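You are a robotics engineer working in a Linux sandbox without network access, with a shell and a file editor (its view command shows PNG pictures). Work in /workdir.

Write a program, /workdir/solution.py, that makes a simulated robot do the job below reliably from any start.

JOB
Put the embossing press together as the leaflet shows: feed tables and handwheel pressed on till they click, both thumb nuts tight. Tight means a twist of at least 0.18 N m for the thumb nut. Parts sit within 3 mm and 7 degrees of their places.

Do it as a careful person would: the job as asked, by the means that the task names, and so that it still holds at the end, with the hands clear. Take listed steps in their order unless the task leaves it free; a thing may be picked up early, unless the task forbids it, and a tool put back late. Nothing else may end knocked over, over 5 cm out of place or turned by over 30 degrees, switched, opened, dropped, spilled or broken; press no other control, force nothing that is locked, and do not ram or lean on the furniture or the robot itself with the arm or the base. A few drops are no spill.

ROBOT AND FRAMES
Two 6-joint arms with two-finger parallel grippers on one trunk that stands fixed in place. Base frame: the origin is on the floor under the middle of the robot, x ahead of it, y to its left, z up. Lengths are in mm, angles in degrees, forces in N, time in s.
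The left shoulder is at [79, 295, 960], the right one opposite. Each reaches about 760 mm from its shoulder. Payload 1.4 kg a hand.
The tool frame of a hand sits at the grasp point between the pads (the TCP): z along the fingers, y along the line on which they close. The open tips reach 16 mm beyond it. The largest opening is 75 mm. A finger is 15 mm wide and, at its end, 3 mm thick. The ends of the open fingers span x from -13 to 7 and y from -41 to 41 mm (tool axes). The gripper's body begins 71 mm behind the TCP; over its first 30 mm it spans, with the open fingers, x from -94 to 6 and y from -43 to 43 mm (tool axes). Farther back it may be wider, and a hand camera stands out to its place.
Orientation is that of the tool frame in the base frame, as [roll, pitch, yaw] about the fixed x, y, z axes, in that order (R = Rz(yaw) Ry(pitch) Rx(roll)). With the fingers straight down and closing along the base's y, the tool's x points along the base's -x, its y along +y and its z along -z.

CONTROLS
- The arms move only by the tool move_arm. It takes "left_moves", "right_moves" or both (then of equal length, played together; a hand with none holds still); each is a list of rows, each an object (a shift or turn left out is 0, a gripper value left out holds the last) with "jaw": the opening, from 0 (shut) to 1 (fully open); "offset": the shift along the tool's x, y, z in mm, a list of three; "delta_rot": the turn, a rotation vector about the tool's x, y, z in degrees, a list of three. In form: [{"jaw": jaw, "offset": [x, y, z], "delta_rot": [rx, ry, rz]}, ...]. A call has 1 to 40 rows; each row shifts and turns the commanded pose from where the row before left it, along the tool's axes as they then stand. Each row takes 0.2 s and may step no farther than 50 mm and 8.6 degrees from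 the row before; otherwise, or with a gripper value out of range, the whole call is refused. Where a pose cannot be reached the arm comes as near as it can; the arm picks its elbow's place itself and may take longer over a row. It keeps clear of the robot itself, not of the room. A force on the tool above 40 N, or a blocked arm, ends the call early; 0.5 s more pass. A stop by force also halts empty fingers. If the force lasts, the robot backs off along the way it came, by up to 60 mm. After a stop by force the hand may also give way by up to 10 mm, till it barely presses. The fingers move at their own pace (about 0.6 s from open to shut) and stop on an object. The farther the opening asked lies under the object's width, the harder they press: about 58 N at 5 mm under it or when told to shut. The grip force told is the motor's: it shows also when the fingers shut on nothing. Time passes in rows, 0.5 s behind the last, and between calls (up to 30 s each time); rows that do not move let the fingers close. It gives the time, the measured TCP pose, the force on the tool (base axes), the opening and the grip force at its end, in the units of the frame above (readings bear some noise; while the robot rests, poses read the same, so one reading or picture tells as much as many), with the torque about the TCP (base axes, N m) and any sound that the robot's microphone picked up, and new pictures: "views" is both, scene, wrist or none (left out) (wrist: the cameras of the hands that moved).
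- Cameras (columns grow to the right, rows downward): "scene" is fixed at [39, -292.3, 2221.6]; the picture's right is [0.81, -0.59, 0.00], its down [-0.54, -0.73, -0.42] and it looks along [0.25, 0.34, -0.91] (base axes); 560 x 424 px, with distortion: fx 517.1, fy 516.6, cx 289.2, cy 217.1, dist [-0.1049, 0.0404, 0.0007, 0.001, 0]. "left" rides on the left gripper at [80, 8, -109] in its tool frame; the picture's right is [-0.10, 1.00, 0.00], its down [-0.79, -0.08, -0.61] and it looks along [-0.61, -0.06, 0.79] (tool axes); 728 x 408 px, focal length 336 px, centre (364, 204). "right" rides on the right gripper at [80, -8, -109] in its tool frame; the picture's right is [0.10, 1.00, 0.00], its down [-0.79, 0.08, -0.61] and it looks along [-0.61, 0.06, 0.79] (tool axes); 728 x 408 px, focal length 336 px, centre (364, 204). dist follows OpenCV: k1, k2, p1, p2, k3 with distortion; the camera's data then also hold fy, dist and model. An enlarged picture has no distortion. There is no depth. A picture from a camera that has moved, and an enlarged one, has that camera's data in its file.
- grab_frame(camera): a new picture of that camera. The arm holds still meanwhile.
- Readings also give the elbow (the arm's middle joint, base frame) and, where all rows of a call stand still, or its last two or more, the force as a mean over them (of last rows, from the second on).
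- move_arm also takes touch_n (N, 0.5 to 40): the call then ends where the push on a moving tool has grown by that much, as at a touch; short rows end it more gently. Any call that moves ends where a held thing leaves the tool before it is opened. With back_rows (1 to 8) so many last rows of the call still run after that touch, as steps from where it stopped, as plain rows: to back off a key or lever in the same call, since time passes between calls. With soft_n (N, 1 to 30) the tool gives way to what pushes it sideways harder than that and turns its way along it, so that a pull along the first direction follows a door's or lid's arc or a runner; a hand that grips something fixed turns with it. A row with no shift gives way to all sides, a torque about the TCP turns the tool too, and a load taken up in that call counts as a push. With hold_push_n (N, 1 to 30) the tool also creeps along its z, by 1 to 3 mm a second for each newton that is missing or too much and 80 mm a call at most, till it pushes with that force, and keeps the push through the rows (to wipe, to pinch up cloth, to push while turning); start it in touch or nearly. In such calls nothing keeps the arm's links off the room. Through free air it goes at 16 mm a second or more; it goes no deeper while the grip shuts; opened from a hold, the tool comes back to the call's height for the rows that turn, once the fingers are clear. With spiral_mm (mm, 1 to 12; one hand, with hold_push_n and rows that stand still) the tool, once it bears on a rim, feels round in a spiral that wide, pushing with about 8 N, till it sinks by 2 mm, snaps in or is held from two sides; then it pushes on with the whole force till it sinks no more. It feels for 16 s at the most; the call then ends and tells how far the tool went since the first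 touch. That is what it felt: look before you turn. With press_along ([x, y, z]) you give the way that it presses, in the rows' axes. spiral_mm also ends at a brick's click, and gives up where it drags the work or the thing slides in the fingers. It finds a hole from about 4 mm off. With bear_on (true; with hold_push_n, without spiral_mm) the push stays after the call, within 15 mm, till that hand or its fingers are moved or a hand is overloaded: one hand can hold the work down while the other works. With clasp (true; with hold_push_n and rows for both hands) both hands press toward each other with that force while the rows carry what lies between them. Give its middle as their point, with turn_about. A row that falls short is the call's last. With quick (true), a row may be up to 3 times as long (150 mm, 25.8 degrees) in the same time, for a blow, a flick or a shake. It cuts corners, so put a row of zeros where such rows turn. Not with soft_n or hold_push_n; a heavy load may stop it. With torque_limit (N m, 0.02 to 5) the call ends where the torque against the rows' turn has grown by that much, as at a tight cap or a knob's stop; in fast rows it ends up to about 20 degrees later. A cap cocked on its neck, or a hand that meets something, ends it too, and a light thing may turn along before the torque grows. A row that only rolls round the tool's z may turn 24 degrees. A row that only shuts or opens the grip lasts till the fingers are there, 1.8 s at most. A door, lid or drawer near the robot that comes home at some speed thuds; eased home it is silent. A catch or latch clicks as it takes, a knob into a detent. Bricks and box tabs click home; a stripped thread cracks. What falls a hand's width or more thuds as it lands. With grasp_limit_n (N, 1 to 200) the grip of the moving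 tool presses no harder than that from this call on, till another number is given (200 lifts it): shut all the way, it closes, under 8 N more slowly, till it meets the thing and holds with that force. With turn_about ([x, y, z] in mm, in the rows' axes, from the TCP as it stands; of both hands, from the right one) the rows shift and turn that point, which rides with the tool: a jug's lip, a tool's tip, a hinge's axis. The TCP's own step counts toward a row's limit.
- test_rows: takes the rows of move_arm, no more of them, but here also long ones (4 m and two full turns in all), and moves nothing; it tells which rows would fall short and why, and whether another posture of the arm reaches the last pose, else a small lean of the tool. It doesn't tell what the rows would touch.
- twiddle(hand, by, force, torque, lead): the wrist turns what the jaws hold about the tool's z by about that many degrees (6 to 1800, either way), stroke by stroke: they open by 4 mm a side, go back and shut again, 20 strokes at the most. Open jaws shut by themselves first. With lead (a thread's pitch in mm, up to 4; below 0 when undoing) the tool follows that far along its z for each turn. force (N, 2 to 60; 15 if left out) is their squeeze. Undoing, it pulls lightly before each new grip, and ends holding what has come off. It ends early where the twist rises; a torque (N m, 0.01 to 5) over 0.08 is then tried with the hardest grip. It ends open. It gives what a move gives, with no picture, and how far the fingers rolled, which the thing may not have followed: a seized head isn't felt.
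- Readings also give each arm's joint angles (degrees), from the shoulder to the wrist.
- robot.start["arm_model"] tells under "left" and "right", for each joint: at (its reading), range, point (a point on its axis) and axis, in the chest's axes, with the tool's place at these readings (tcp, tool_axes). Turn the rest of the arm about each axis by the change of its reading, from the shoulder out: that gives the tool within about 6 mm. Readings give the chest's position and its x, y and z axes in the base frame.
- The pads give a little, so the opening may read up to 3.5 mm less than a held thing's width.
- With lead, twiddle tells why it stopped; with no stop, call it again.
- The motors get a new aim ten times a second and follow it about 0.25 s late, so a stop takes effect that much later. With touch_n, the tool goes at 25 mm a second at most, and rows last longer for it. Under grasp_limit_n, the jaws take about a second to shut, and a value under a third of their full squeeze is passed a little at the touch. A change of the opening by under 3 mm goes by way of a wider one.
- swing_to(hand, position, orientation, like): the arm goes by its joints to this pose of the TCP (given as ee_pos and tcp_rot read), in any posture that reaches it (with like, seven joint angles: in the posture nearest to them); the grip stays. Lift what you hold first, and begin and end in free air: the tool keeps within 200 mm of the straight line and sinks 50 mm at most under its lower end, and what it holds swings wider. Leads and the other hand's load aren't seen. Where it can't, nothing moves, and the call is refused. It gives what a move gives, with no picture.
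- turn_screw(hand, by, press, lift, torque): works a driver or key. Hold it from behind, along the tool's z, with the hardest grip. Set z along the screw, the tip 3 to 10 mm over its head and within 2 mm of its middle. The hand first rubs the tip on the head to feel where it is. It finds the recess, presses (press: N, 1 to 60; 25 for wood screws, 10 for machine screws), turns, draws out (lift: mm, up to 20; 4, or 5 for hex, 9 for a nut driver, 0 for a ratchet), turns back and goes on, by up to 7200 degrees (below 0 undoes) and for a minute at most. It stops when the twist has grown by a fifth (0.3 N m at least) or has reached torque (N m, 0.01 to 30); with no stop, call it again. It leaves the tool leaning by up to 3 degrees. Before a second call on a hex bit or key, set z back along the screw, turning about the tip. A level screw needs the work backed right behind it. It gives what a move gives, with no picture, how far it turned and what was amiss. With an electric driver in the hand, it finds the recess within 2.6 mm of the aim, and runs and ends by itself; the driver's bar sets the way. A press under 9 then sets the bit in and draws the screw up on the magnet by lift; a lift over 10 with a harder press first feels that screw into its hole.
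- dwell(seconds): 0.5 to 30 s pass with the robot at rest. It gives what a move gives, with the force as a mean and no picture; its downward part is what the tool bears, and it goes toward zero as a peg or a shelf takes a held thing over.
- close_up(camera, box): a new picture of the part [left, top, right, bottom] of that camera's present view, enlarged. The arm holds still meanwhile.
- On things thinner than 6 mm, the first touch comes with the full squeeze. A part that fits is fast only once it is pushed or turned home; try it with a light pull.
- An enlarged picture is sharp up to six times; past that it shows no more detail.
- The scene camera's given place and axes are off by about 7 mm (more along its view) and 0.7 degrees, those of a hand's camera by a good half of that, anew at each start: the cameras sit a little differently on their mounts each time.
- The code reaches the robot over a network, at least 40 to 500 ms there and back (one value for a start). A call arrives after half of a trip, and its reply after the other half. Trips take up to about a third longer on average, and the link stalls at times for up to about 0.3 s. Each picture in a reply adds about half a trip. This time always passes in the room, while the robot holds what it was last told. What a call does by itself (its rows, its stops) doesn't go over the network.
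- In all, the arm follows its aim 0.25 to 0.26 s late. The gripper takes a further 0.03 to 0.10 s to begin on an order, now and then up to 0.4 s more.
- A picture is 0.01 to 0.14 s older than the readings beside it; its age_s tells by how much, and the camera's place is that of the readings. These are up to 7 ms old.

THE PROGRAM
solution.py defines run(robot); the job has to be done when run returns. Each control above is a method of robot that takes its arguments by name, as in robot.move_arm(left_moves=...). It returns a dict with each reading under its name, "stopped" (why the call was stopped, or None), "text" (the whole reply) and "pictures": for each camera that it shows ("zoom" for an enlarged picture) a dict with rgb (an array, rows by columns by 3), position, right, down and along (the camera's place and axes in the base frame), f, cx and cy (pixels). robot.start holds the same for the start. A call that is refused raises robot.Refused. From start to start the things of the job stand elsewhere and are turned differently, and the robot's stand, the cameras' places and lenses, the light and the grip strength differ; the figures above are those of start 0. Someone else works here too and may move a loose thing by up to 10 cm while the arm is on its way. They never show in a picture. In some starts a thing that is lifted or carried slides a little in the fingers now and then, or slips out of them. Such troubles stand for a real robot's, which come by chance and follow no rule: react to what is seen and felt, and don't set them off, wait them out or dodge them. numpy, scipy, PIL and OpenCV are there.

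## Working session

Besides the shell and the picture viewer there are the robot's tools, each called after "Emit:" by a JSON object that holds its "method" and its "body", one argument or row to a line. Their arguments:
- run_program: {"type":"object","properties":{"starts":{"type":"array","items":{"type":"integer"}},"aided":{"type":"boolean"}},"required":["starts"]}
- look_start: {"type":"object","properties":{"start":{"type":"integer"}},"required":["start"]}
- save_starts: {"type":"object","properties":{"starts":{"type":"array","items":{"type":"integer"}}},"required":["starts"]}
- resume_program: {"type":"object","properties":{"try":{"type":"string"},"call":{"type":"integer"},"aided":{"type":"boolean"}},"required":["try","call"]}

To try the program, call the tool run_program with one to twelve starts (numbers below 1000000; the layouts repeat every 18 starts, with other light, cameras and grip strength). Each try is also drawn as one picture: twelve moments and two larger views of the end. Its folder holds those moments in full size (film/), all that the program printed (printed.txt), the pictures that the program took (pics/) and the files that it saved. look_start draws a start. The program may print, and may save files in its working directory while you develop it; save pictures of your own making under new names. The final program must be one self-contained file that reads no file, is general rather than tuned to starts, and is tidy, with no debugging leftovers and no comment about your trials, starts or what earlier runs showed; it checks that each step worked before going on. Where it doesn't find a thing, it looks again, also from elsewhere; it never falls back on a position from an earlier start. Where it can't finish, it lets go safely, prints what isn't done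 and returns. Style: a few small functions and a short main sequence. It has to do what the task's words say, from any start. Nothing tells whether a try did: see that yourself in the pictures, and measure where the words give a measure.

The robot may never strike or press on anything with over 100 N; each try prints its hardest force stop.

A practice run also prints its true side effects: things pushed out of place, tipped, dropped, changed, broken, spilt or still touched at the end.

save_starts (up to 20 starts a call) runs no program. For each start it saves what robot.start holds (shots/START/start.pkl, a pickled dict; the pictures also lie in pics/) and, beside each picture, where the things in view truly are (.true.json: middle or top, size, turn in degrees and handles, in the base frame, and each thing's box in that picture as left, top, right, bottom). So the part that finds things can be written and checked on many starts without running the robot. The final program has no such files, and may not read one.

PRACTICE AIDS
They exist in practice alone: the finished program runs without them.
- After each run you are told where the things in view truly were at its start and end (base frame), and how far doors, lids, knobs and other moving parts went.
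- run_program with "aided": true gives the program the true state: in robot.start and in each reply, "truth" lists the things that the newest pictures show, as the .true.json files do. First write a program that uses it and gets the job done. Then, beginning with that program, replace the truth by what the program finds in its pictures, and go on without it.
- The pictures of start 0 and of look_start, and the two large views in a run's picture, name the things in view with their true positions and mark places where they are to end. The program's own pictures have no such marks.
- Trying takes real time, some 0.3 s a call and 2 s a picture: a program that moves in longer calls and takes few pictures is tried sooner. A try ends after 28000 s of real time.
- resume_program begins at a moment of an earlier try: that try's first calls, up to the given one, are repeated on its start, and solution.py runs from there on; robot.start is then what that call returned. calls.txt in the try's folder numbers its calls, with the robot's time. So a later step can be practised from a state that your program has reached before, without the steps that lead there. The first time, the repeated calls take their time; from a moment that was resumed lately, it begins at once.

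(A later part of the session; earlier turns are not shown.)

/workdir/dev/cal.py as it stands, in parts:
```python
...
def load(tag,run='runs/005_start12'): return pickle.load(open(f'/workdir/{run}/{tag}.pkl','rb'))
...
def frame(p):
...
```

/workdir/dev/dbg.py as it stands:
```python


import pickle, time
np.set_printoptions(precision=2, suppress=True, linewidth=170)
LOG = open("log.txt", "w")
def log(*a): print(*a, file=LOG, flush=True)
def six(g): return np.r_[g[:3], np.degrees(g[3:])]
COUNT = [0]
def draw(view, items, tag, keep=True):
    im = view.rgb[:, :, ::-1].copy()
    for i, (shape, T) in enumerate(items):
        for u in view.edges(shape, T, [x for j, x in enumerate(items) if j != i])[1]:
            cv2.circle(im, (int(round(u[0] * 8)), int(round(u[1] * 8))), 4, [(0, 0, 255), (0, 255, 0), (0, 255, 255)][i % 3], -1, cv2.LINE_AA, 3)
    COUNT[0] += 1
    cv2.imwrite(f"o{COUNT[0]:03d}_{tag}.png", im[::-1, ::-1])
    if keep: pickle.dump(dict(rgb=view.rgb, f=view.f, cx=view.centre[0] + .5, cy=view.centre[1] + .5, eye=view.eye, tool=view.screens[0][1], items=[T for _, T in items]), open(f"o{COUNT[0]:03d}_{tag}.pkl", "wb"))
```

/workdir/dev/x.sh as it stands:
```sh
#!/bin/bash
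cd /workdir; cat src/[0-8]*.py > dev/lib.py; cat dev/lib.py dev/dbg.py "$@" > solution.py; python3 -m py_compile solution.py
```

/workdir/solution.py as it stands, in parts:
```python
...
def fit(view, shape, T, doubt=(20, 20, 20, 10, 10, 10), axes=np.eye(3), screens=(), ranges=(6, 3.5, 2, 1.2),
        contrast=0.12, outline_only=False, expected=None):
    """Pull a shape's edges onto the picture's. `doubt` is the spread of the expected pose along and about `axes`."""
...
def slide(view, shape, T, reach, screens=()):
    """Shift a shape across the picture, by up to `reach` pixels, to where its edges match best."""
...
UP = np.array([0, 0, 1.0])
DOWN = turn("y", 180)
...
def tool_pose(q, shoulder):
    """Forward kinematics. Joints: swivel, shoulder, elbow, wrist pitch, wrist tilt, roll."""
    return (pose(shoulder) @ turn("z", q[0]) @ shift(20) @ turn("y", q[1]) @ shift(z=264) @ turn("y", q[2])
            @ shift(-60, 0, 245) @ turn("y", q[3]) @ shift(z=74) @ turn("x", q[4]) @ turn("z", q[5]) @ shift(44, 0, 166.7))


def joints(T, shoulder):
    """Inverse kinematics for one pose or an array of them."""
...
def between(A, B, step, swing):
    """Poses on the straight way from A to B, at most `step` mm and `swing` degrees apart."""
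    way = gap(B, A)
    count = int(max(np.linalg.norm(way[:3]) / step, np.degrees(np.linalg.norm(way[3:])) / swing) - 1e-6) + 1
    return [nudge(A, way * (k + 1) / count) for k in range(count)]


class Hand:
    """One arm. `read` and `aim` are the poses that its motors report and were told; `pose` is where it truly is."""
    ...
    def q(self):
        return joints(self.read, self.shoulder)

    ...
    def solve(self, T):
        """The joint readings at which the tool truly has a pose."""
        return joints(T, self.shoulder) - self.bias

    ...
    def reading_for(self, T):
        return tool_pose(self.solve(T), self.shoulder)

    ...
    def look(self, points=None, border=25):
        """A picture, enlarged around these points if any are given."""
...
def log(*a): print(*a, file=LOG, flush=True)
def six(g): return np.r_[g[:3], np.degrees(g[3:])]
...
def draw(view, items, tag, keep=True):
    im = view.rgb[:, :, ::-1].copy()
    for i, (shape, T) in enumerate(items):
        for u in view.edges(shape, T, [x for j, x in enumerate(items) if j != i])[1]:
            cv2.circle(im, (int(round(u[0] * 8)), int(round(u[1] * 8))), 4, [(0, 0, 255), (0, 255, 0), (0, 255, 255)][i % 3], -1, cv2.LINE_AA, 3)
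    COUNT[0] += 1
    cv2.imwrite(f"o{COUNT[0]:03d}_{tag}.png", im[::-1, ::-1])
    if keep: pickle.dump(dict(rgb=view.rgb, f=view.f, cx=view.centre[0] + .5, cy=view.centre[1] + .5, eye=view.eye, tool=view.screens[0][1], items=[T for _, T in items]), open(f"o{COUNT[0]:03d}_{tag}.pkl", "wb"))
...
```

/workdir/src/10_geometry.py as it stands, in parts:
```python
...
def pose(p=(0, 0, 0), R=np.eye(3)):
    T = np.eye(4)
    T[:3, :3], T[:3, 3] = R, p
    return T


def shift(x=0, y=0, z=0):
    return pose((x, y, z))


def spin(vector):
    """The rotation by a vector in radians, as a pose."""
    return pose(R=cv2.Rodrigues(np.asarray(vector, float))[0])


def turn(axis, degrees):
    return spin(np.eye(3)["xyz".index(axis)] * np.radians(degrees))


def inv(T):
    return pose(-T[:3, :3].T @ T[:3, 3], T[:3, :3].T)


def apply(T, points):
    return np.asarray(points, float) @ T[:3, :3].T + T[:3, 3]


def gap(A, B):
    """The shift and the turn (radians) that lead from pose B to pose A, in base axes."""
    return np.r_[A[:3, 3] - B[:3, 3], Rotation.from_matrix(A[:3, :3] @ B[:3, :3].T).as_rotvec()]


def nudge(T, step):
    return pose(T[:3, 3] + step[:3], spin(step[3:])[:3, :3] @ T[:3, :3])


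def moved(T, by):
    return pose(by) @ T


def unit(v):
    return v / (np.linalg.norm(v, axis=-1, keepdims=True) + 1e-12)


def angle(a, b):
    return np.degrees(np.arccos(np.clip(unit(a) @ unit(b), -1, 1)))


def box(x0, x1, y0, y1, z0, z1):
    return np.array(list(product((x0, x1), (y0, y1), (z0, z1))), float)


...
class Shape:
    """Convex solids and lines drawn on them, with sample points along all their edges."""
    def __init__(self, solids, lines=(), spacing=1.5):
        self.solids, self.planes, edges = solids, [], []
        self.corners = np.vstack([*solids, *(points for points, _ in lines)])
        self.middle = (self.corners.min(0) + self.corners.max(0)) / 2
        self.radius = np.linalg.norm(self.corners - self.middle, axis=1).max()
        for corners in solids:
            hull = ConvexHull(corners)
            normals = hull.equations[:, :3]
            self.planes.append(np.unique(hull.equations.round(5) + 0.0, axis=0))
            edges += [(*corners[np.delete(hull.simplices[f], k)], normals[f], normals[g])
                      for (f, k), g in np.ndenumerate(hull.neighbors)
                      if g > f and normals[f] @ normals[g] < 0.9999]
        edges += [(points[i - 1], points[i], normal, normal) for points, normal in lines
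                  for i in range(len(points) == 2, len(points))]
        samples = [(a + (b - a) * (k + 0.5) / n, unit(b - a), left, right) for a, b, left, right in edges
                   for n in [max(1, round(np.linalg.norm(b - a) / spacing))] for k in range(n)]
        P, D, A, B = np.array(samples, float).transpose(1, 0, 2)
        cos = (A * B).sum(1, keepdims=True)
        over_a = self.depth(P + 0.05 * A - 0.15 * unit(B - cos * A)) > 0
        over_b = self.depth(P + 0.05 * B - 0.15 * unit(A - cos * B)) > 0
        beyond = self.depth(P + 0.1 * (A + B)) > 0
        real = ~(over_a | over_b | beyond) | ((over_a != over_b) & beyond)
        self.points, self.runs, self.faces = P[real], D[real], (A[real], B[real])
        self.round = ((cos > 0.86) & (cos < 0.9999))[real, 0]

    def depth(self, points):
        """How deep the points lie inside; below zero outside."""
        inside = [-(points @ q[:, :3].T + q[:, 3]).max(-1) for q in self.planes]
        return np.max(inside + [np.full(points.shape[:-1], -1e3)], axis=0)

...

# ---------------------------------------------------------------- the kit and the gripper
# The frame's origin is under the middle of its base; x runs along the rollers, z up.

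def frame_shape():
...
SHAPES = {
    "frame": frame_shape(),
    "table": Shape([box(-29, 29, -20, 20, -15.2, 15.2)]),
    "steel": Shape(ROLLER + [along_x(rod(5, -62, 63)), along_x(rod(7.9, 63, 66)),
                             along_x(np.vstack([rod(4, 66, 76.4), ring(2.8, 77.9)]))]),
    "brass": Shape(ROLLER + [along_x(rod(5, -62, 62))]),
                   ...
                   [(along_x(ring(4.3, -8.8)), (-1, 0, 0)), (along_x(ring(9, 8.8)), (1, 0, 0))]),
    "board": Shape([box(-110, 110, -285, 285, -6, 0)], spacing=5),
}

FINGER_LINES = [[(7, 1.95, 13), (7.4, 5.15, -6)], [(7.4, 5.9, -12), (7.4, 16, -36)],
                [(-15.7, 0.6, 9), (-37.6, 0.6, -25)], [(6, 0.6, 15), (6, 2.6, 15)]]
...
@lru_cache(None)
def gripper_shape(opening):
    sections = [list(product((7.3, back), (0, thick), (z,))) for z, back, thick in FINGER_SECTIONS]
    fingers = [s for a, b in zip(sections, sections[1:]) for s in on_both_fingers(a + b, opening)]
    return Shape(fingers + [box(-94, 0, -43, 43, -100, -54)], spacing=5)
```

```bash
cd /workdir; python3 - <<'E'
s=open('src/10_geometry.py').read()
s=s.replace('''        self.middle = (self.corners.min(0) + self.corners.max(0)) / 2
        self.radius = np.linalg.norm(self.corners - self.middle, axis=1).max()
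''','''        self.middle, self.half = (self.corners.min(0) + self.corners.max(0)) / 2, np.ptp(self.corners, axis=0) / 2
        self.radius = np.linalg.norm(self.half)
''')
s=s.replace('''

# ---------------------------------------------------------------- the kit and the gripper''','''

def clearance(shape, T, obstacles, enough=12):
    """The smallest distance from a shape to any of the (shape, pose) obstacles, up to `enough`."""
    for other, U in obstacles:
        if np.linalg.norm(apply(T, shape.middle) - apply(U, other.middle)) < shape.radius + other.radius + enough:
            for a, b, relative in ((shape, other, inv(U) @ T), (other, shape, inv(T) @ U)):
                points = apply(relative, a.points)
                points = points[(np.abs(points - b.middle) < b.half + max(enough, 0)).all(1)]
                enough = min(enough, -b.depth(points).max(initial=-enough))
    return enough


# ---------------------------------------------------------------- the kit and the gripper''')
s=s.replace('''def gripper_shape(opening):
''','''def gripper_shape(opening, whole=False):
    """The fingers and their body; the whole hand also has the camera and the wrist."""
''').replace('''    return Shape(fingers + [box(-94, 0, -43, 43, -100, -54)], spacing=5)''','''    rest = [box(0, 104, -24, 24, -135, -100), box(-82, -6, -38, 38, -240, -100)] if whole else []
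    return Shape(fingers + [box(-94, 0, -43, 43, -100, -54)] + rest, spacing=4)''')
s=s.replace('''    "board": Shape([box(-110, 110, -285, 285, -6, 0)], spacing=5),
''','''    "board": Shape([box(-110, 110, -285, 285, -6, 0)], spacing=5),
    "bench": Shape([box(-900, 900, -900, 900, -200, -6)], spacing=900),
    "rest": Shape([box(-18, 18, -32, 32, 0, 14)], spacing=4),
''')
open('src/10_geometry.py','w').write(s)
E
cat > src/50_plan.py <<'E'


# ---------------------------------------------------------------- choosing grasps

@dataclass
class Kind:
    """How a kind of part is held and put in. Heights count from its seat, along the way in."""
    widths: dict        # by the yaw of the fingers' closing line, 0 for the part's y
    level: float        # of the grasp, over the part's origin
    shifts: tuple       # of the grasp, across the closing line
    stances: list       # turns that leave the part looking the same
    entry: float        # where it first meets the press
    release: float = 0  # where the fingers let go


HALF_TURNS = [np.eye(4), turn("z", 180)]
ROLLS = [turn("x", a) for a in (0, 12, -12, 24, -24)]
KINDS = {
    "table": Kind({0: 40, 90: 58}, 2, (0, 9, -9), HALF_TURNS, 4.5),
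    "steel": Kind({0: 28}, 1.5, (0, -10, 10, 20), ROLLS, 55, 18),
    "block": Kind({90: 21.4}, 2, (0,), HALF_TURNS, 42, 6),
    "brass": Kind({0: 28}, 0, (0, -10, 10, 20), [a @ b for a in HALF_TURNS for b in ROLLS], 26),
    "bridge": Kind({0: 43.8}, 5, (0,), HALF_TURNS, 19),
    "nut": Kind({0: 27.3}, 1, (0,), [turn("z", a * 360 / 14) for a in range(14)], 11),
    "wheel": Kind({0: 47.3}, 0, (0,), ROLLS, 12),
}
PAD_CENTRE = 9


@dataclass
class Grasp:
    T: np.ndarray       # the tool in the part's axes
    width: float
    cost: float


@lru_cache(None)
def grasps(name):
    kind = KINDS[name]
    return [Grasp(turn("z", yaw + side) @ shift(-forward, 0, kind.level) @ turn("y", tilt) @ DOWN @ shift(z=-PAD_CENTRE),
                  width, (tilt / 20) ** 2 + abs(forward) / 15)
            for (yaw, width), side, forward, tilt in product(kind.widths.items(), (0, 180), kind.shifts, range(-40, 41, 10))]


@dataclass(eq=False)
class Part:
    kind: str
    T: np.ndarray = None
    grip: np.ndarray = None     # its pose in the tool's axes while a hand holds it
    seat: np.ndarray = None     # its pose in the frame's axes once it is in

    @property
    def shape(self):
        return SHAPES[self.kind]


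def strain(hand, poses):
    """What it costs an arm to take all these poses; infinite if it can't."""
    margin = hand.margin(np.array(poses)).min()
    return np.inf if margin < 3 else (max(0, 16 - margin) / 8) ** 2


def crowding(poses, opening, obstacles):
    """What it costs a hand to pass these poses among the obstacles; infinite if it can't."""
    room = 12
    for T in poses:
        room = clearance(gripper_shape(round(opening), True), T, obstacles, room)
        if room < 1.5:
            return np.inf
    return (max(0, 7 - room) / 2.5) ** 2
E
cat > dev/x1.py <<'E'
import os
START = int(os.getcwd().split('start')[-1]) if 'start' in os.getcwd() else 12
SEAT = dict(table=shift(0,37.1,27.5), steel=shift(0,0,30.2), block=shift(50,0,44.7), brass=shift(0,0,59.2), bridge=shift(0,0,77.2), nut=shift(50,13.5,95.2), wheel=shift(75,0,30.2))
BAND = np.array([.25,.85,.4,.45,.45,.42])
class W:
    board = Part('board', shift(345,0,766)); frame = Part('frame', shift(380,0,766)@turn('z',-90))
    P = dict(t1=Part('table', shift(262,38,781.2)@turn('z',121)), t2=Part('table', shift(222,217,780)@turn('y',-9)@turn('z',-177)),
        steel=Part('steel', shift(351,190,780)@turn('z',-90)), brass=Part('brass', shift(416,190,780)@turn('z',-90)),
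        b1=Part('block', shift(398,-98,775.5)@turn('z',-174)), b2=Part('block', shift(224,-40,770)@turn('z',-100)),
        n1=Part('nut', shift(286,-198,776)), n2=Part('nut', shift(226,-174,772)@turn('y',-31)),
        bridge=Part('bridge', shift(420,-195,780)@turn('z',-90)), wheel=Part('wheel', shift(341,-245,790)@turn('z',-90)))
    def seated(): return [(p.shape, W.frame.T@p.seat) for p in W.P.values() if p.seat is not None]
    def obst(but=None): return [(SHAPES['bench'], W.board.T), (W.board.shape, W.board.T), (W.frame.shape, W.frame.T)]+W.seated()+[(p.shape, p.T) for p in W.P.values() if p.seat is None and p is not but and p.grip is None]
def travel(h, T, opening=None, rest=0):
    a, b = joints(h.aim, h.shoulder), h.solve(T)
    assert h.margin(T) > 0, (h.solve(T), T[:3,3])
    n = int(np.abs(a-b).max()/3.5)+1
    st = h.follow([tool_pose(a+(b-a)*(k+1)/n, h.shoulder) for k in range(n)], opening=opening, rest=rest)
    if st: log('travel stopped', st)
def viewpose(h, target, d, yaw, pitch=0):
    R = turn('z',yaw)@turn('y',-pitch)@DOWN
    return pose(np.array(target)-apply(R@h.mount,[0,0,d]), R[:3,:3])
def find(view, shape, T, reach, rolls=(0,), screens=(), **kw):
    eye = view.eye[:3,3]; ax = unit(T[:3,3]-eye)
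    return max((fit(view, shape, slide(view, shape, pose(T[:3,3])@spin(ax*np.radians(a))@pose(R=T[:3,:3]), reach, screens).T, screens=screens, **kw) for a in rolls), key=lambda f: f.score)
def calib(h, yaws):
    S = []; F = W.frame.T
    for y in yaws:
        travel(h, viewpose(h, F[:3,3]+[0,0,40], 290, y))
        v = h.look(apply(F, SHAPES['frame'].corners), 45)
        f = find(v, SHAPES['frame'], F, 100, (-5,0,5))
        S.append((h.q, inv(h.pose)@f.T))
        res = lambda x: np.r_[x/[1,1,1,3,3,3]*.5, np.concatenate([six(gap(tool_pose(q+x, h.shoulder)@r, F))/[2,2,2,.5,.5,.5] for q, r in S])]
        h.bias = least_squares(res, h.bias).x
        log('calib', h.side, y, round(f.score,2), six(gap(f.T, F)), 'bias', h.bias)
def park(h):
    if h.aim[2,3] < 930: h.follow([moved(h.aim, UP*(930-h.aim[2,3]))])
    travel(h, shift(230,380*np.sign(h.shoulder[1]),980)@DOWN, 75)
def land(h, T, lag=None, tries=1, up=10, side=5, tol=.5, way=UP, **kw):
    goal = h.reading_for(T)
    tang = unit(np.cross(UP, goal[:3,3]-h.shoulder))
    if lag is None:
        qg = joints(goal, h.shoulder); d = qg-joints(moved(goal, way*up+tang*side), h.shoulder)
        lag = gap(tool_pose(qg+BAND*np.clip(d/BAND/1.5,-1,1), h.shoulder), goal)
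    for k in range(tries):
        aim = nudge(goal, lag); top = moved(aim, way*up+tang*side)
        st = h.follow(between(h.aim, top, 20, 5)+between(top, aim, 2.5, 2), **kw)
        e = gap(goal, h.read); lag = lag+e*.7
        log('   land', six(e), h.force, st or '')
        if abs(e[2]) > 9 or np.abs(e[:3]-way*(e[:3]@way)).max() < tol and abs(e[:3]@way) < 2 and np.degrees(np.abs(e[3:]).max()) < .8: break
    return lag
def choose(hands, p, seat, way=UP):
    K = KINDS[p.kind]; F = W.frame.T; out = []; obs = W.obst(p)
    for h in hands:
        for g in grasps(p.kind):
            a = [(strain(h, [p.T@S@g.T, moved(p.T@S@g.T, UP*70)])+angle((p.T@S@g.T)[:3,1], UP)*0+abs((p.T@S@g.T)[2,1])*3, i) for i, S in enumerate(K.stances)]
            b = [(strain(h, [moved(F@seat@S@g.T, way*d) for d in (K.release, K.entry+25)]+[moved(F@seat@S@g.T, UP*85)])+abs((F@seat@S@g.T)[2,1])*3, i) for i, S in enumerate(K.stances)]
            if min(a)[0]+min(b)[0] < np.inf: out.append((g.cost+min(a)[0]+min(b)[0], h, g, sorted(a)[:3], sorted(b)[:3]))
    best = (np.inf,)
    for c, h, g, a, b in sorted(out, key=lambda x: x[0]):
        if c > best[0]: break
        B = min((cb+crowding([moved(F@seat@K.stances[i]@g.T, way*d) for d in (K.release, K.release+12)], g.width+6, obs), i) for cb, i in b)
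        if B[0] == np.inf: continue
        A = min((ca+crowding([p.T@K.stances[i]@g.T], min(75, g.width+14), obs), i) for ca, i in a)
        if g.cost+A[0]+B[0] < best[0]: best = (g.cost+A[0]+B[0], h, g, K.stances[A[1]], seat@K.stances[B[1]])
    c, h, g, S, seat = best
    log('plan', p.kind, h.side, round(c,2), g.width, g.T[:3,3], 'z', (F@seat@g.T)[:3,2], 'x', (F@seat@g.T)[:3,0], h.solve(p.T@S@g.T), h.solve(F@seat@g.T))
    p.T = p.T@S
    return h, g, seat
def pick(h, p, g):
    sh = p.shape; G = g.T; opening = min(75, g.width+14)
    top = moved(p.T@G, UP*(900-(p.T@G)[2,3]))
    if h.aim[2,3] < 900: h.follow([moved(h.aim, UP*(905-h.aim[2,3]))])
    travel(h, top, opening=75)
    land(h, moved(p.T@G, UP*42))
    v = h.look(apply(p.T, sh.corners), 35)
    f = find(v, sh, p.T, 60, doubt=(10,10,3,3,3,10) if p.kind not in('steel','brass','wheel','nut') else (10,10,3,.1,3,10) if p.kind != 'nut' else (10,10,3,3,3,.1), axes=p.T[:3,:3] if abs(p.T[2,2]) > .99 else p.T[:3,:3]); draw(v, [(sh, f.T)], 'pick_'+p.kind)
    log('pick', p.kind, round(f.score,2), six(gap(f.T, p.T))); p.T = f.T
    land(h, p.T@G, None, 2, up=12, side=2, tol=2, opening=opening)
    before = h.pose
    h.follow([], opening=0, rest=3); log('shut', h.width, h.reply[h.side+'_grasp_force'], h.force, six(gap(h.pose, before)))
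    p.grip = inv(G); p.grip[[0,2],3] = (inv(h.pose)@p.T)[[0,2],3]; h.held = p
    st = h.follow(between(h.aim, moved(h.aim, UP*20), 6, 5)+[moved(h.aim, UP*(910-h.aim[2,3]))], step=25); log('lifted', h.width, h.force, st)
def measure(h, p, seat, tag, first=False):
    sh = p.shape; P = h.pose@p.grip; F = W.frame.T
    v = h.look(np.vstack([apply(P, sh.corners), apply(F, box(-60,60,-50,50,12,70))]), 5)
    oth = W.seated()
    spinning = {'nut': 2, 'steel': 0, 'brass': 0, 'wheel': 0}.get(p.kind)
    g = fit(v, sh, P, (3,1,3,1.5,6,1.5), h.pose[:3,:3], screens=oth+[(W.frame.shape, F)], ranges=(10,6,3.5,2,1.2) if first else (4,2,1.2))
    if spinning is not None:
        r = gap(inv(P)@g.T, np.eye(4))[3+spinning]; g.T = g.T@turn('xyz'[spinning], -np.degrees(r))
    f = find(v, SHAPES['frame'], F, 40 if first else 20, screens=oth+[(sh, g.T)], doubt=(5,5,5,2,2,3))
    log('measure', tag, round(g.score,2), six(gap(inv(h.pose)@g.T, p.grip)), round(f.score,2), six(gap(f.T, F)))
    p.grip = inv(h.pose)@g.T; W.frame.T = f.T
    draw(v, [(SHAPES['frame'], f.T), (sh, g.T)]+W.seated(), tag)
    e = six(gap(inv(f.T)@g.T, seat)); log('   off seat', e)
    return e
def off(h, p, seat): return six(gap(inv(W.frame.T)@h.pose@p.grip, seat))
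def says(h): return [l for l in h.reply['text'].split('\n') if not l.startswith(('left','right','t:','chest'))]
def bring(h, p, seat, tag, way=UP):
    K = KINDS[p.kind]; goal = lambda z: moved(W.frame.T@seat@inv(p.grip), way*z)
    top = goal(K.entry+15); travel(h, moved(top, UP*max(0, 905-top[2,3])))
    lag = land(h, goal(K.entry+15), way=UP); measure(h, p, seat, tag+'a', True)
    lag = land(h, goal(K.entry+3), lag, 3, way=way); measure(h, p, seat, tag+'b')
    return goal, lag
def letgo(h, p, seat, g):
    h.follow([], opening=g.width+7, rest=3); log('open', h.force, says(h))
    h.held = None; p.grip = None; p.seat = seat
    h.follow(between(h.aim, moved(h.aim, UP*24), 8, 5)+[moved(h.aim, UP*max(40, 905-h.aim[2,3]))], step=20); log('up', h.force, says(h))
    v = h.look(apply(W.frame.T, SHAPES['frame'].corners), 5); oth = [(q.shape, W.frame.T@q.seat) for q in W.P.values() if q.seat is not None and q is not p]
    f = find(v, SHAPES['frame'], W.frame.T, 25, screens=W.seated(), doubt=(5,5,5,2,2,3)); W.frame.T = f.T
    k = fit(v, p.shape, f.T@seat, (2,2,3,2,2,2), screens=oth+[(W.frame.shape, f.T)]); log('check', round(f.score,2), round(k.score,2), six(gap(inv(f.T)@k.T, seat)))
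    draw(v, [(SHAPES['frame'], f.T), (p.shape, k.T)]+oth, 'check')
CALLS = []
def setup(robot):
    H = [Hand(robot, s) for s in ('left','right')]
    for h in H:
        def note(reply, h=h, old=h.note): h.reply = reply; return old(reply)
        h.note = note
        def follow(*a, h=h, old=h.follow, **k):
            st = old(*a, **k); CALLS.append((h.side, h.aim, h.read, h.force, h.reply[h.side+'_torque'], h.reply.get(h.side+'_mean force'), st, h.reply['t'], time.time())); pickle.dump(CALLS, open('calls.pkl','wb')); return st
        h.follow = follow
    return H
def steps(h, p, seat, way, dists, **kw):
    for d in dists:
        st = h.follow([moved(h.aim, -way*d)], step=max(2, d/5), **kw)
        log('  push', d, off(h, p, seat), h.force, says(h))
def spiral(h, p, seat, way, force=15, mm=3):
    r = h.robot.move_arm(**{h.side+'_moves': [{}]*2}, hold_push_n=force, spiral_mm=mm, press_along=(-way@h.aim[:3,:3]).tolist()); h.note(r); h.aim = h.read
    log('  spiral', r['t'], off(h, p, seat), h.force, says(h))
def resync(h):
    h.note(h.robot.swing_to(hand=h.side, position=h.read[:3,3].tolist(), orientation=Rotation.from_matrix(h.read[:3,:3]).as_euler('xyz', degrees=True).tolist()))
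E
cat > dev/e2.py <<'E'
def simple(H, name, seat, dists):
    p = W.P[name]; h, g, seat = choose(H, p, seat); pick(h, p, g); bring(h, p, seat, name)
    K = KINDS[p.kind]; steps(h, p, seat, UP, dists)
    if off(h, p, seat)[2] > K.release+6:
        measure(h, p, seat, name+'stuck'); spiral(h, p, seat, UP, 8)
        z = off(h, p, seat)[2]-K.release
        if z > 2: steps(h, p, seat, UP, [z])
    measure(h, p, seat, name+'c'); letgo(h, p, seat, g); return h
def run(robot):
    L, R = H = setup(robot); k = START//18
    if k in (0, 1):
        calib(L, (0,-90))
        for name, seat in (('t1', turn('z',180)@SEAT['table']), ('t2', SEAT['table'])):
            p = W.P[name]; h, g, seat = choose([L], p, seat); pick(h, p, g); bring(h, p, seat, name)
            if k == 0:
                steps(h, p, seat, UP, [4,4,4,4]); measure(h, p, seat, name+'c')
                if off(h, p, seat)[2] > 3: spiral(h, p, seat, UP, 20)
                else: steps(h, p, seat, UP, [8,8,8,8,8,8,8]); steps(h, p, seat, UP, [-60])
            else: spiral(h, p, seat, UP, 25)
            measure(h, p, seat, name+'d'); letgo(h, p, seat, g)
    if k == 2:
        calib(R, (0,90)); F = W.frame.T
        G = shift(50,0,62)@turn('z',90)@DOWN
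        G = min((G, G@turn('z',180)), key=lambda G: -R.margin(F@G)); log(R.solve(F@G))
        travel(R, F@shift(z=70)@G, 36); land(R, F@G, side=1); R.follow([], opening=0, rest=3); log('shut', R.width, R.force)
        f0 = inv(R.pose)@F
        def see(tag):
            v = R.look(apply(R.pose@f0, SHAPES['frame'].corners), 15); f = find(v, SHAPES['frame'], R.pose@f0, 40); draw(v, [(SHAPES['frame'], f.T)], tag); log(tag, round(f.score,2), 'frame', six(gap(f.T, F)), 'in hand', six(gap(inv(R.pose)@f.T, f0)))
        for i in range(5): R.follow([moved(R.aim, [-6,0,0])], step=3, rest=2); log('drag', six(gap(R.pose@f0, F)), R.force, R.reply['right_torque'])
        see('dragged')
        for i in range(6): R.follow([moved(R.aim, UP*10)], step=5, rest=2); log('lift', six(gap(R.pose@f0, F)), R.force, R.reply['right_torque'], says(R))
        see('lifted'); R.follow([moved(R.aim, -UP*60)], step=6); see('down')
        for i in range(3):
            c = (R.aim@f0)[:3,3]; R.follow([pose(c)@turn('z', 4*j)@pose(-c)@R.aim for j in range(1,6)]); log('turn', six(gap(R.pose@f0, F)), R.force, R.reply['right_torque'])
        for i in range(2): R.follow([moved(R.aim, [0,35,0])], step=8); log('drag', six(gap(R.pose@f0, F)), R.force, R.reply['right_torque'])
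        see('turned'); R.follow([], opening=40, rest=3); R.follow([moved(R.aim, UP*70)], step=15)
    if k == 3:
        calib(R, (0,90)); park(R); calib(L, (0,-90))
        simple([L], 'steel', SEAT['steel'], [6,6,14,14]); park(L)
        simple([R], 'b1', SEAT['block'], [6,6,14,13]); park(R)
        simple([L], 'brass', SEAT['brass'], [6,6,10,10])
    if k in (4, 6):
        calib(R, (0,90)); simple([R], 'bridge', SEAT['bridge'], [6,6,8,6])
        p = W.P['n1']; h, g, seat = choose([R], p, SEAT['nut']); pick(h, p, g); bring(h, p, seat, 'n1')
        steps(h, p, seat, UP, [4,4,4]); measure(h, p, seat, 'n1c')
        if k == 6: spiral(h, p, seat, UP, 6); measure(h, p, seat, 'n1s')
        for i in range(4):
            r = robot.twiddle(hand='right', by=720, force=15, torque=.25, lead=1.0 if k == 4 else 1.5); h.note(r); h.aim = h.read
            log('twiddle', r['t'], off(h, p, seat), h.force, h.width, says(h))
            v = h.look(apply(W.frame.T@seat, box(-30,30,-30,30,-25,15))); f = find(v, SHAPES['frame'], W.frame.T, 40, screens=W.seated()); n = fit(v, p.shape, h.pose@p.grip, (2,2,4,2,2,2))
            log(' frame', round(f.score,2), six(gap(f.T, W.frame.T)), 'nut', round(n.score,2), six(gap(inv(f.T)@n.T, seat))); W.frame.T = f.T; draw(v, [(SHAPES['frame'], f.T), (p.shape, n.T)]+W.seated(), 'tw')
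            if 'tight' in r['text'] or 'twist' in r['text'] and i > 1: break
        letgo(h, p, seat, g)
    if k == 5:
        calib(R, (0,90)); park(R); calib(L, (0,-90))
        simple([L], 'steel', SEAT['steel'], [6,6,14,14]); park(L)
        way = W.frame.T[:3,0]; p = W.P['wheel']; h, g, seat = choose([R], p, SEAT['wheel'], way); pick(h, p, g); bring(h, p, seat, 'wheel', way)
        for i in range(4): steps(h, p, seat, way, [3,3]); measure(h, p, seat, 'wheelc')
        letgo(h, p, seat, g)
E
dev/x.sh dev/x1.py dev/e2.py; cd /tmp; time python3 - <<'E'
import sys,pickle,os; sys.path.insert(0,'/workdir')
from solution import *
class Rb: start=pickle.load(open('/workdir/shots/12/start.pkl','rb'))
L,R=H=setup(Rb)
for n,seat,hs in [('t1',turn('z',180)@SEAT['table'],[L]),('t2',SEAT['table'],[L]),('steel',SEAT['steel'],[L]),('b1',SEAT['block'],[R]),('b2',turn('z',180)@SEAT['block'],H),('brass',SEAT['brass'],[L]),('bridge',SEAT['bridge'],[R]),('n1',SEAT['nut'],[R]),('wheel',SEAT['wheel'],[R])]:
    t=time.time(); h,g,s=choose(hs,W.P[n],seat,W.frame.T[:3,0] if n=='wheel' else UP); W.P[n].seat=s; log(round(time.time()-t,2))
E
cat log.txt
```

```text
plan table left 2.39 40 [-10.56   0.    10.86] z [-0.   -0.17 -0.98] x [ 0.    0.98 -0.17] [-52.44  24.55 119.58  25.93   1.14   6.46] [-47.04  38.09  93.62  40.94   6.8   42.52]
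0.43
plan table left 1.92 58 [ 0.    7.44 10.86] z [ 0.17 -0.   -0.98] x [-0.98 -0.   -0.17] [-37.91  -7.3  159.7   13.98   2.1   49.63] [-38.37  52.95  66.82  52.36  -6.19 -37.94]
0.15Traceback (most recent call last):
  File "<stdin>", line 6, in <module>
  File "/workdir/solution.py", line 586, in choose
    c, h, g, S, seat = best
    ^^^^^^^^^^^^^^^^
ValueError: not enough values to unpack (expected 5, got 1)

real	0m1.826s
user	0m2.027s
sys	0m0.074s
```

```bash
cd /workdir; sed -i 's/ROLLS, 55, 18)/ROLLS, 55, 20)/' src/50_plan.py; dev/x.sh dev/x1.py dev/e2.py; cd /tmp; cat > /tmp/t1.py <<'E'
import sys,pickle,os; sys.path.insert(0,'/workdir')
from solution import *
class Rb: start=pickle.load(open('/workdir/shots/12/start.pkl','rb'))
L,R=H=setup(Rb)
for n,seat,hs in [('t1',turn('z',180)@SEAT['table'],[L]),('t2',SEAT['table'],[L]),('steel',SEAT['steel'],[L]),('b1',SEAT['block'],[R]),('b2',turn('z',180)@SEAT['block'],H),('brass',SEAT['brass'],[L]),('bridge',SEAT['bridge'],[R]),('n1',SEAT['nut'],[R]),('wheel',SEAT['wheel'],[R])]:
    t=time.time()
    try: h,g,s=choose(hs,W.P[n],seat,W.frame.T[:3,0] if n=='wheel' else UP)
    except ValueError: log('none',n); s=seat
    W.P[n].seat=s
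E
python3 t1.py; cat log.txt
```

```text
plan table left 2.39 40 [-10.56   0.    10.86] z [-0.   -0.17 -0.98] x [ 0.    0.98 -0.17] [-52.44  24.55 119.58  25.93   1.14   6.46] [-47.04  38.09  93.62  40.94   6.8   42.52]
plan table left 1.92 58 [ 0.    7.44 10.86] z [ 0.17 -0.   -0.98] x [-0.98 -0.   -0.17] [-37.91  -7.3  159.7   13.98   2.1   49.63] [-38.37  52.95  66.82  52.36  -6.19 -37.94]
plan steel left 4.94 28 [-1.56  0.   10.36] z [ 0.   -0.17 -0.98] x [-0.    0.98 -0.17] [-22.88  22.76 122.59  30.73   9.21  66.8 ] [-44.35  44.58  81.61  46.78   7.13  45.21]
plan block right 4.26 21.4 [-0. -0. 11.] z [ 0.  0. -1.] x [-1.  0. -0.] [ 24.79  35.43 104.23  40.34   0.   108.79] [34.48 44.36 79.42 56.22  0.   34.48]
plan block left 6.87 21.4 [-0. -0. 11.] z [ 0. -0. -1.] x [-1.  0. -0.] [-59.19  41.02  95.76  43.21  -0.   -49.19] [-34.48  44.36  79.42  56.22  -0.   -34.48]
plan brass left 0.25 28 [-1.56  0.    8.86] z [ 0.   -0.17 -0.98] x [-0.    0.98 -0.17] [-19.03  33.62 105.32  37.78   9.45  70.69] [-44.35  42.35  78.89  51.73   7.13  45.21]
plan bridge right 0.34 43.8 [-1.56  0.   13.86] z [ 0.    0.17 -0.98] x [-0.   -0.98 -0.17] [ 18.12  33.43 104.26  39.18  -9.5  -71.62] [ 44.35  40.88  76.    56.09  -7.13 -45.21]
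plan nut right 1.91 27.3 [-0.  0. 10.] z [-0.  0. -1.] x [ 0.78 -0.62 -0.  ] [ 24.51  21.06 128.11  30.82  -0.    -1.21] [ 42.85  33.37  86.16  60.46  -0.   -98.58]
plan wheel right 2.67 47.3 [3.08 0.   8.46] z [-0.    0.34 -0.94] x [-0.    0.94  0.34] [ -9.38  22.86 129.55  30.99 -19.72  80.03] [ 21.11  29.04 117.46  26.03 -18.61 112.34]
```

```bash
cd /workdir; python3 - <<'E'
s=open('dev/x1.py').read()
s=s.replace("        for g in grasps(p.kind):\n","        for g in grasps(p.kind):\n            if p.kind == 'wheel' and START//18 != 5 and g.T[0,0] < 0: continue\n")
open('dev/x1.py','w').write(s)
s=open('dev/e2.py').read()
s=s.replace("if k == 5:","if k in (5, 7):")
open('dev/e2.py','w').write(s)
E
dev/x.sh dev/x1.py dev/e2.py; cd /tmp; python3 t1.py; tail -1 log.txt
```

```text
none wheel
```

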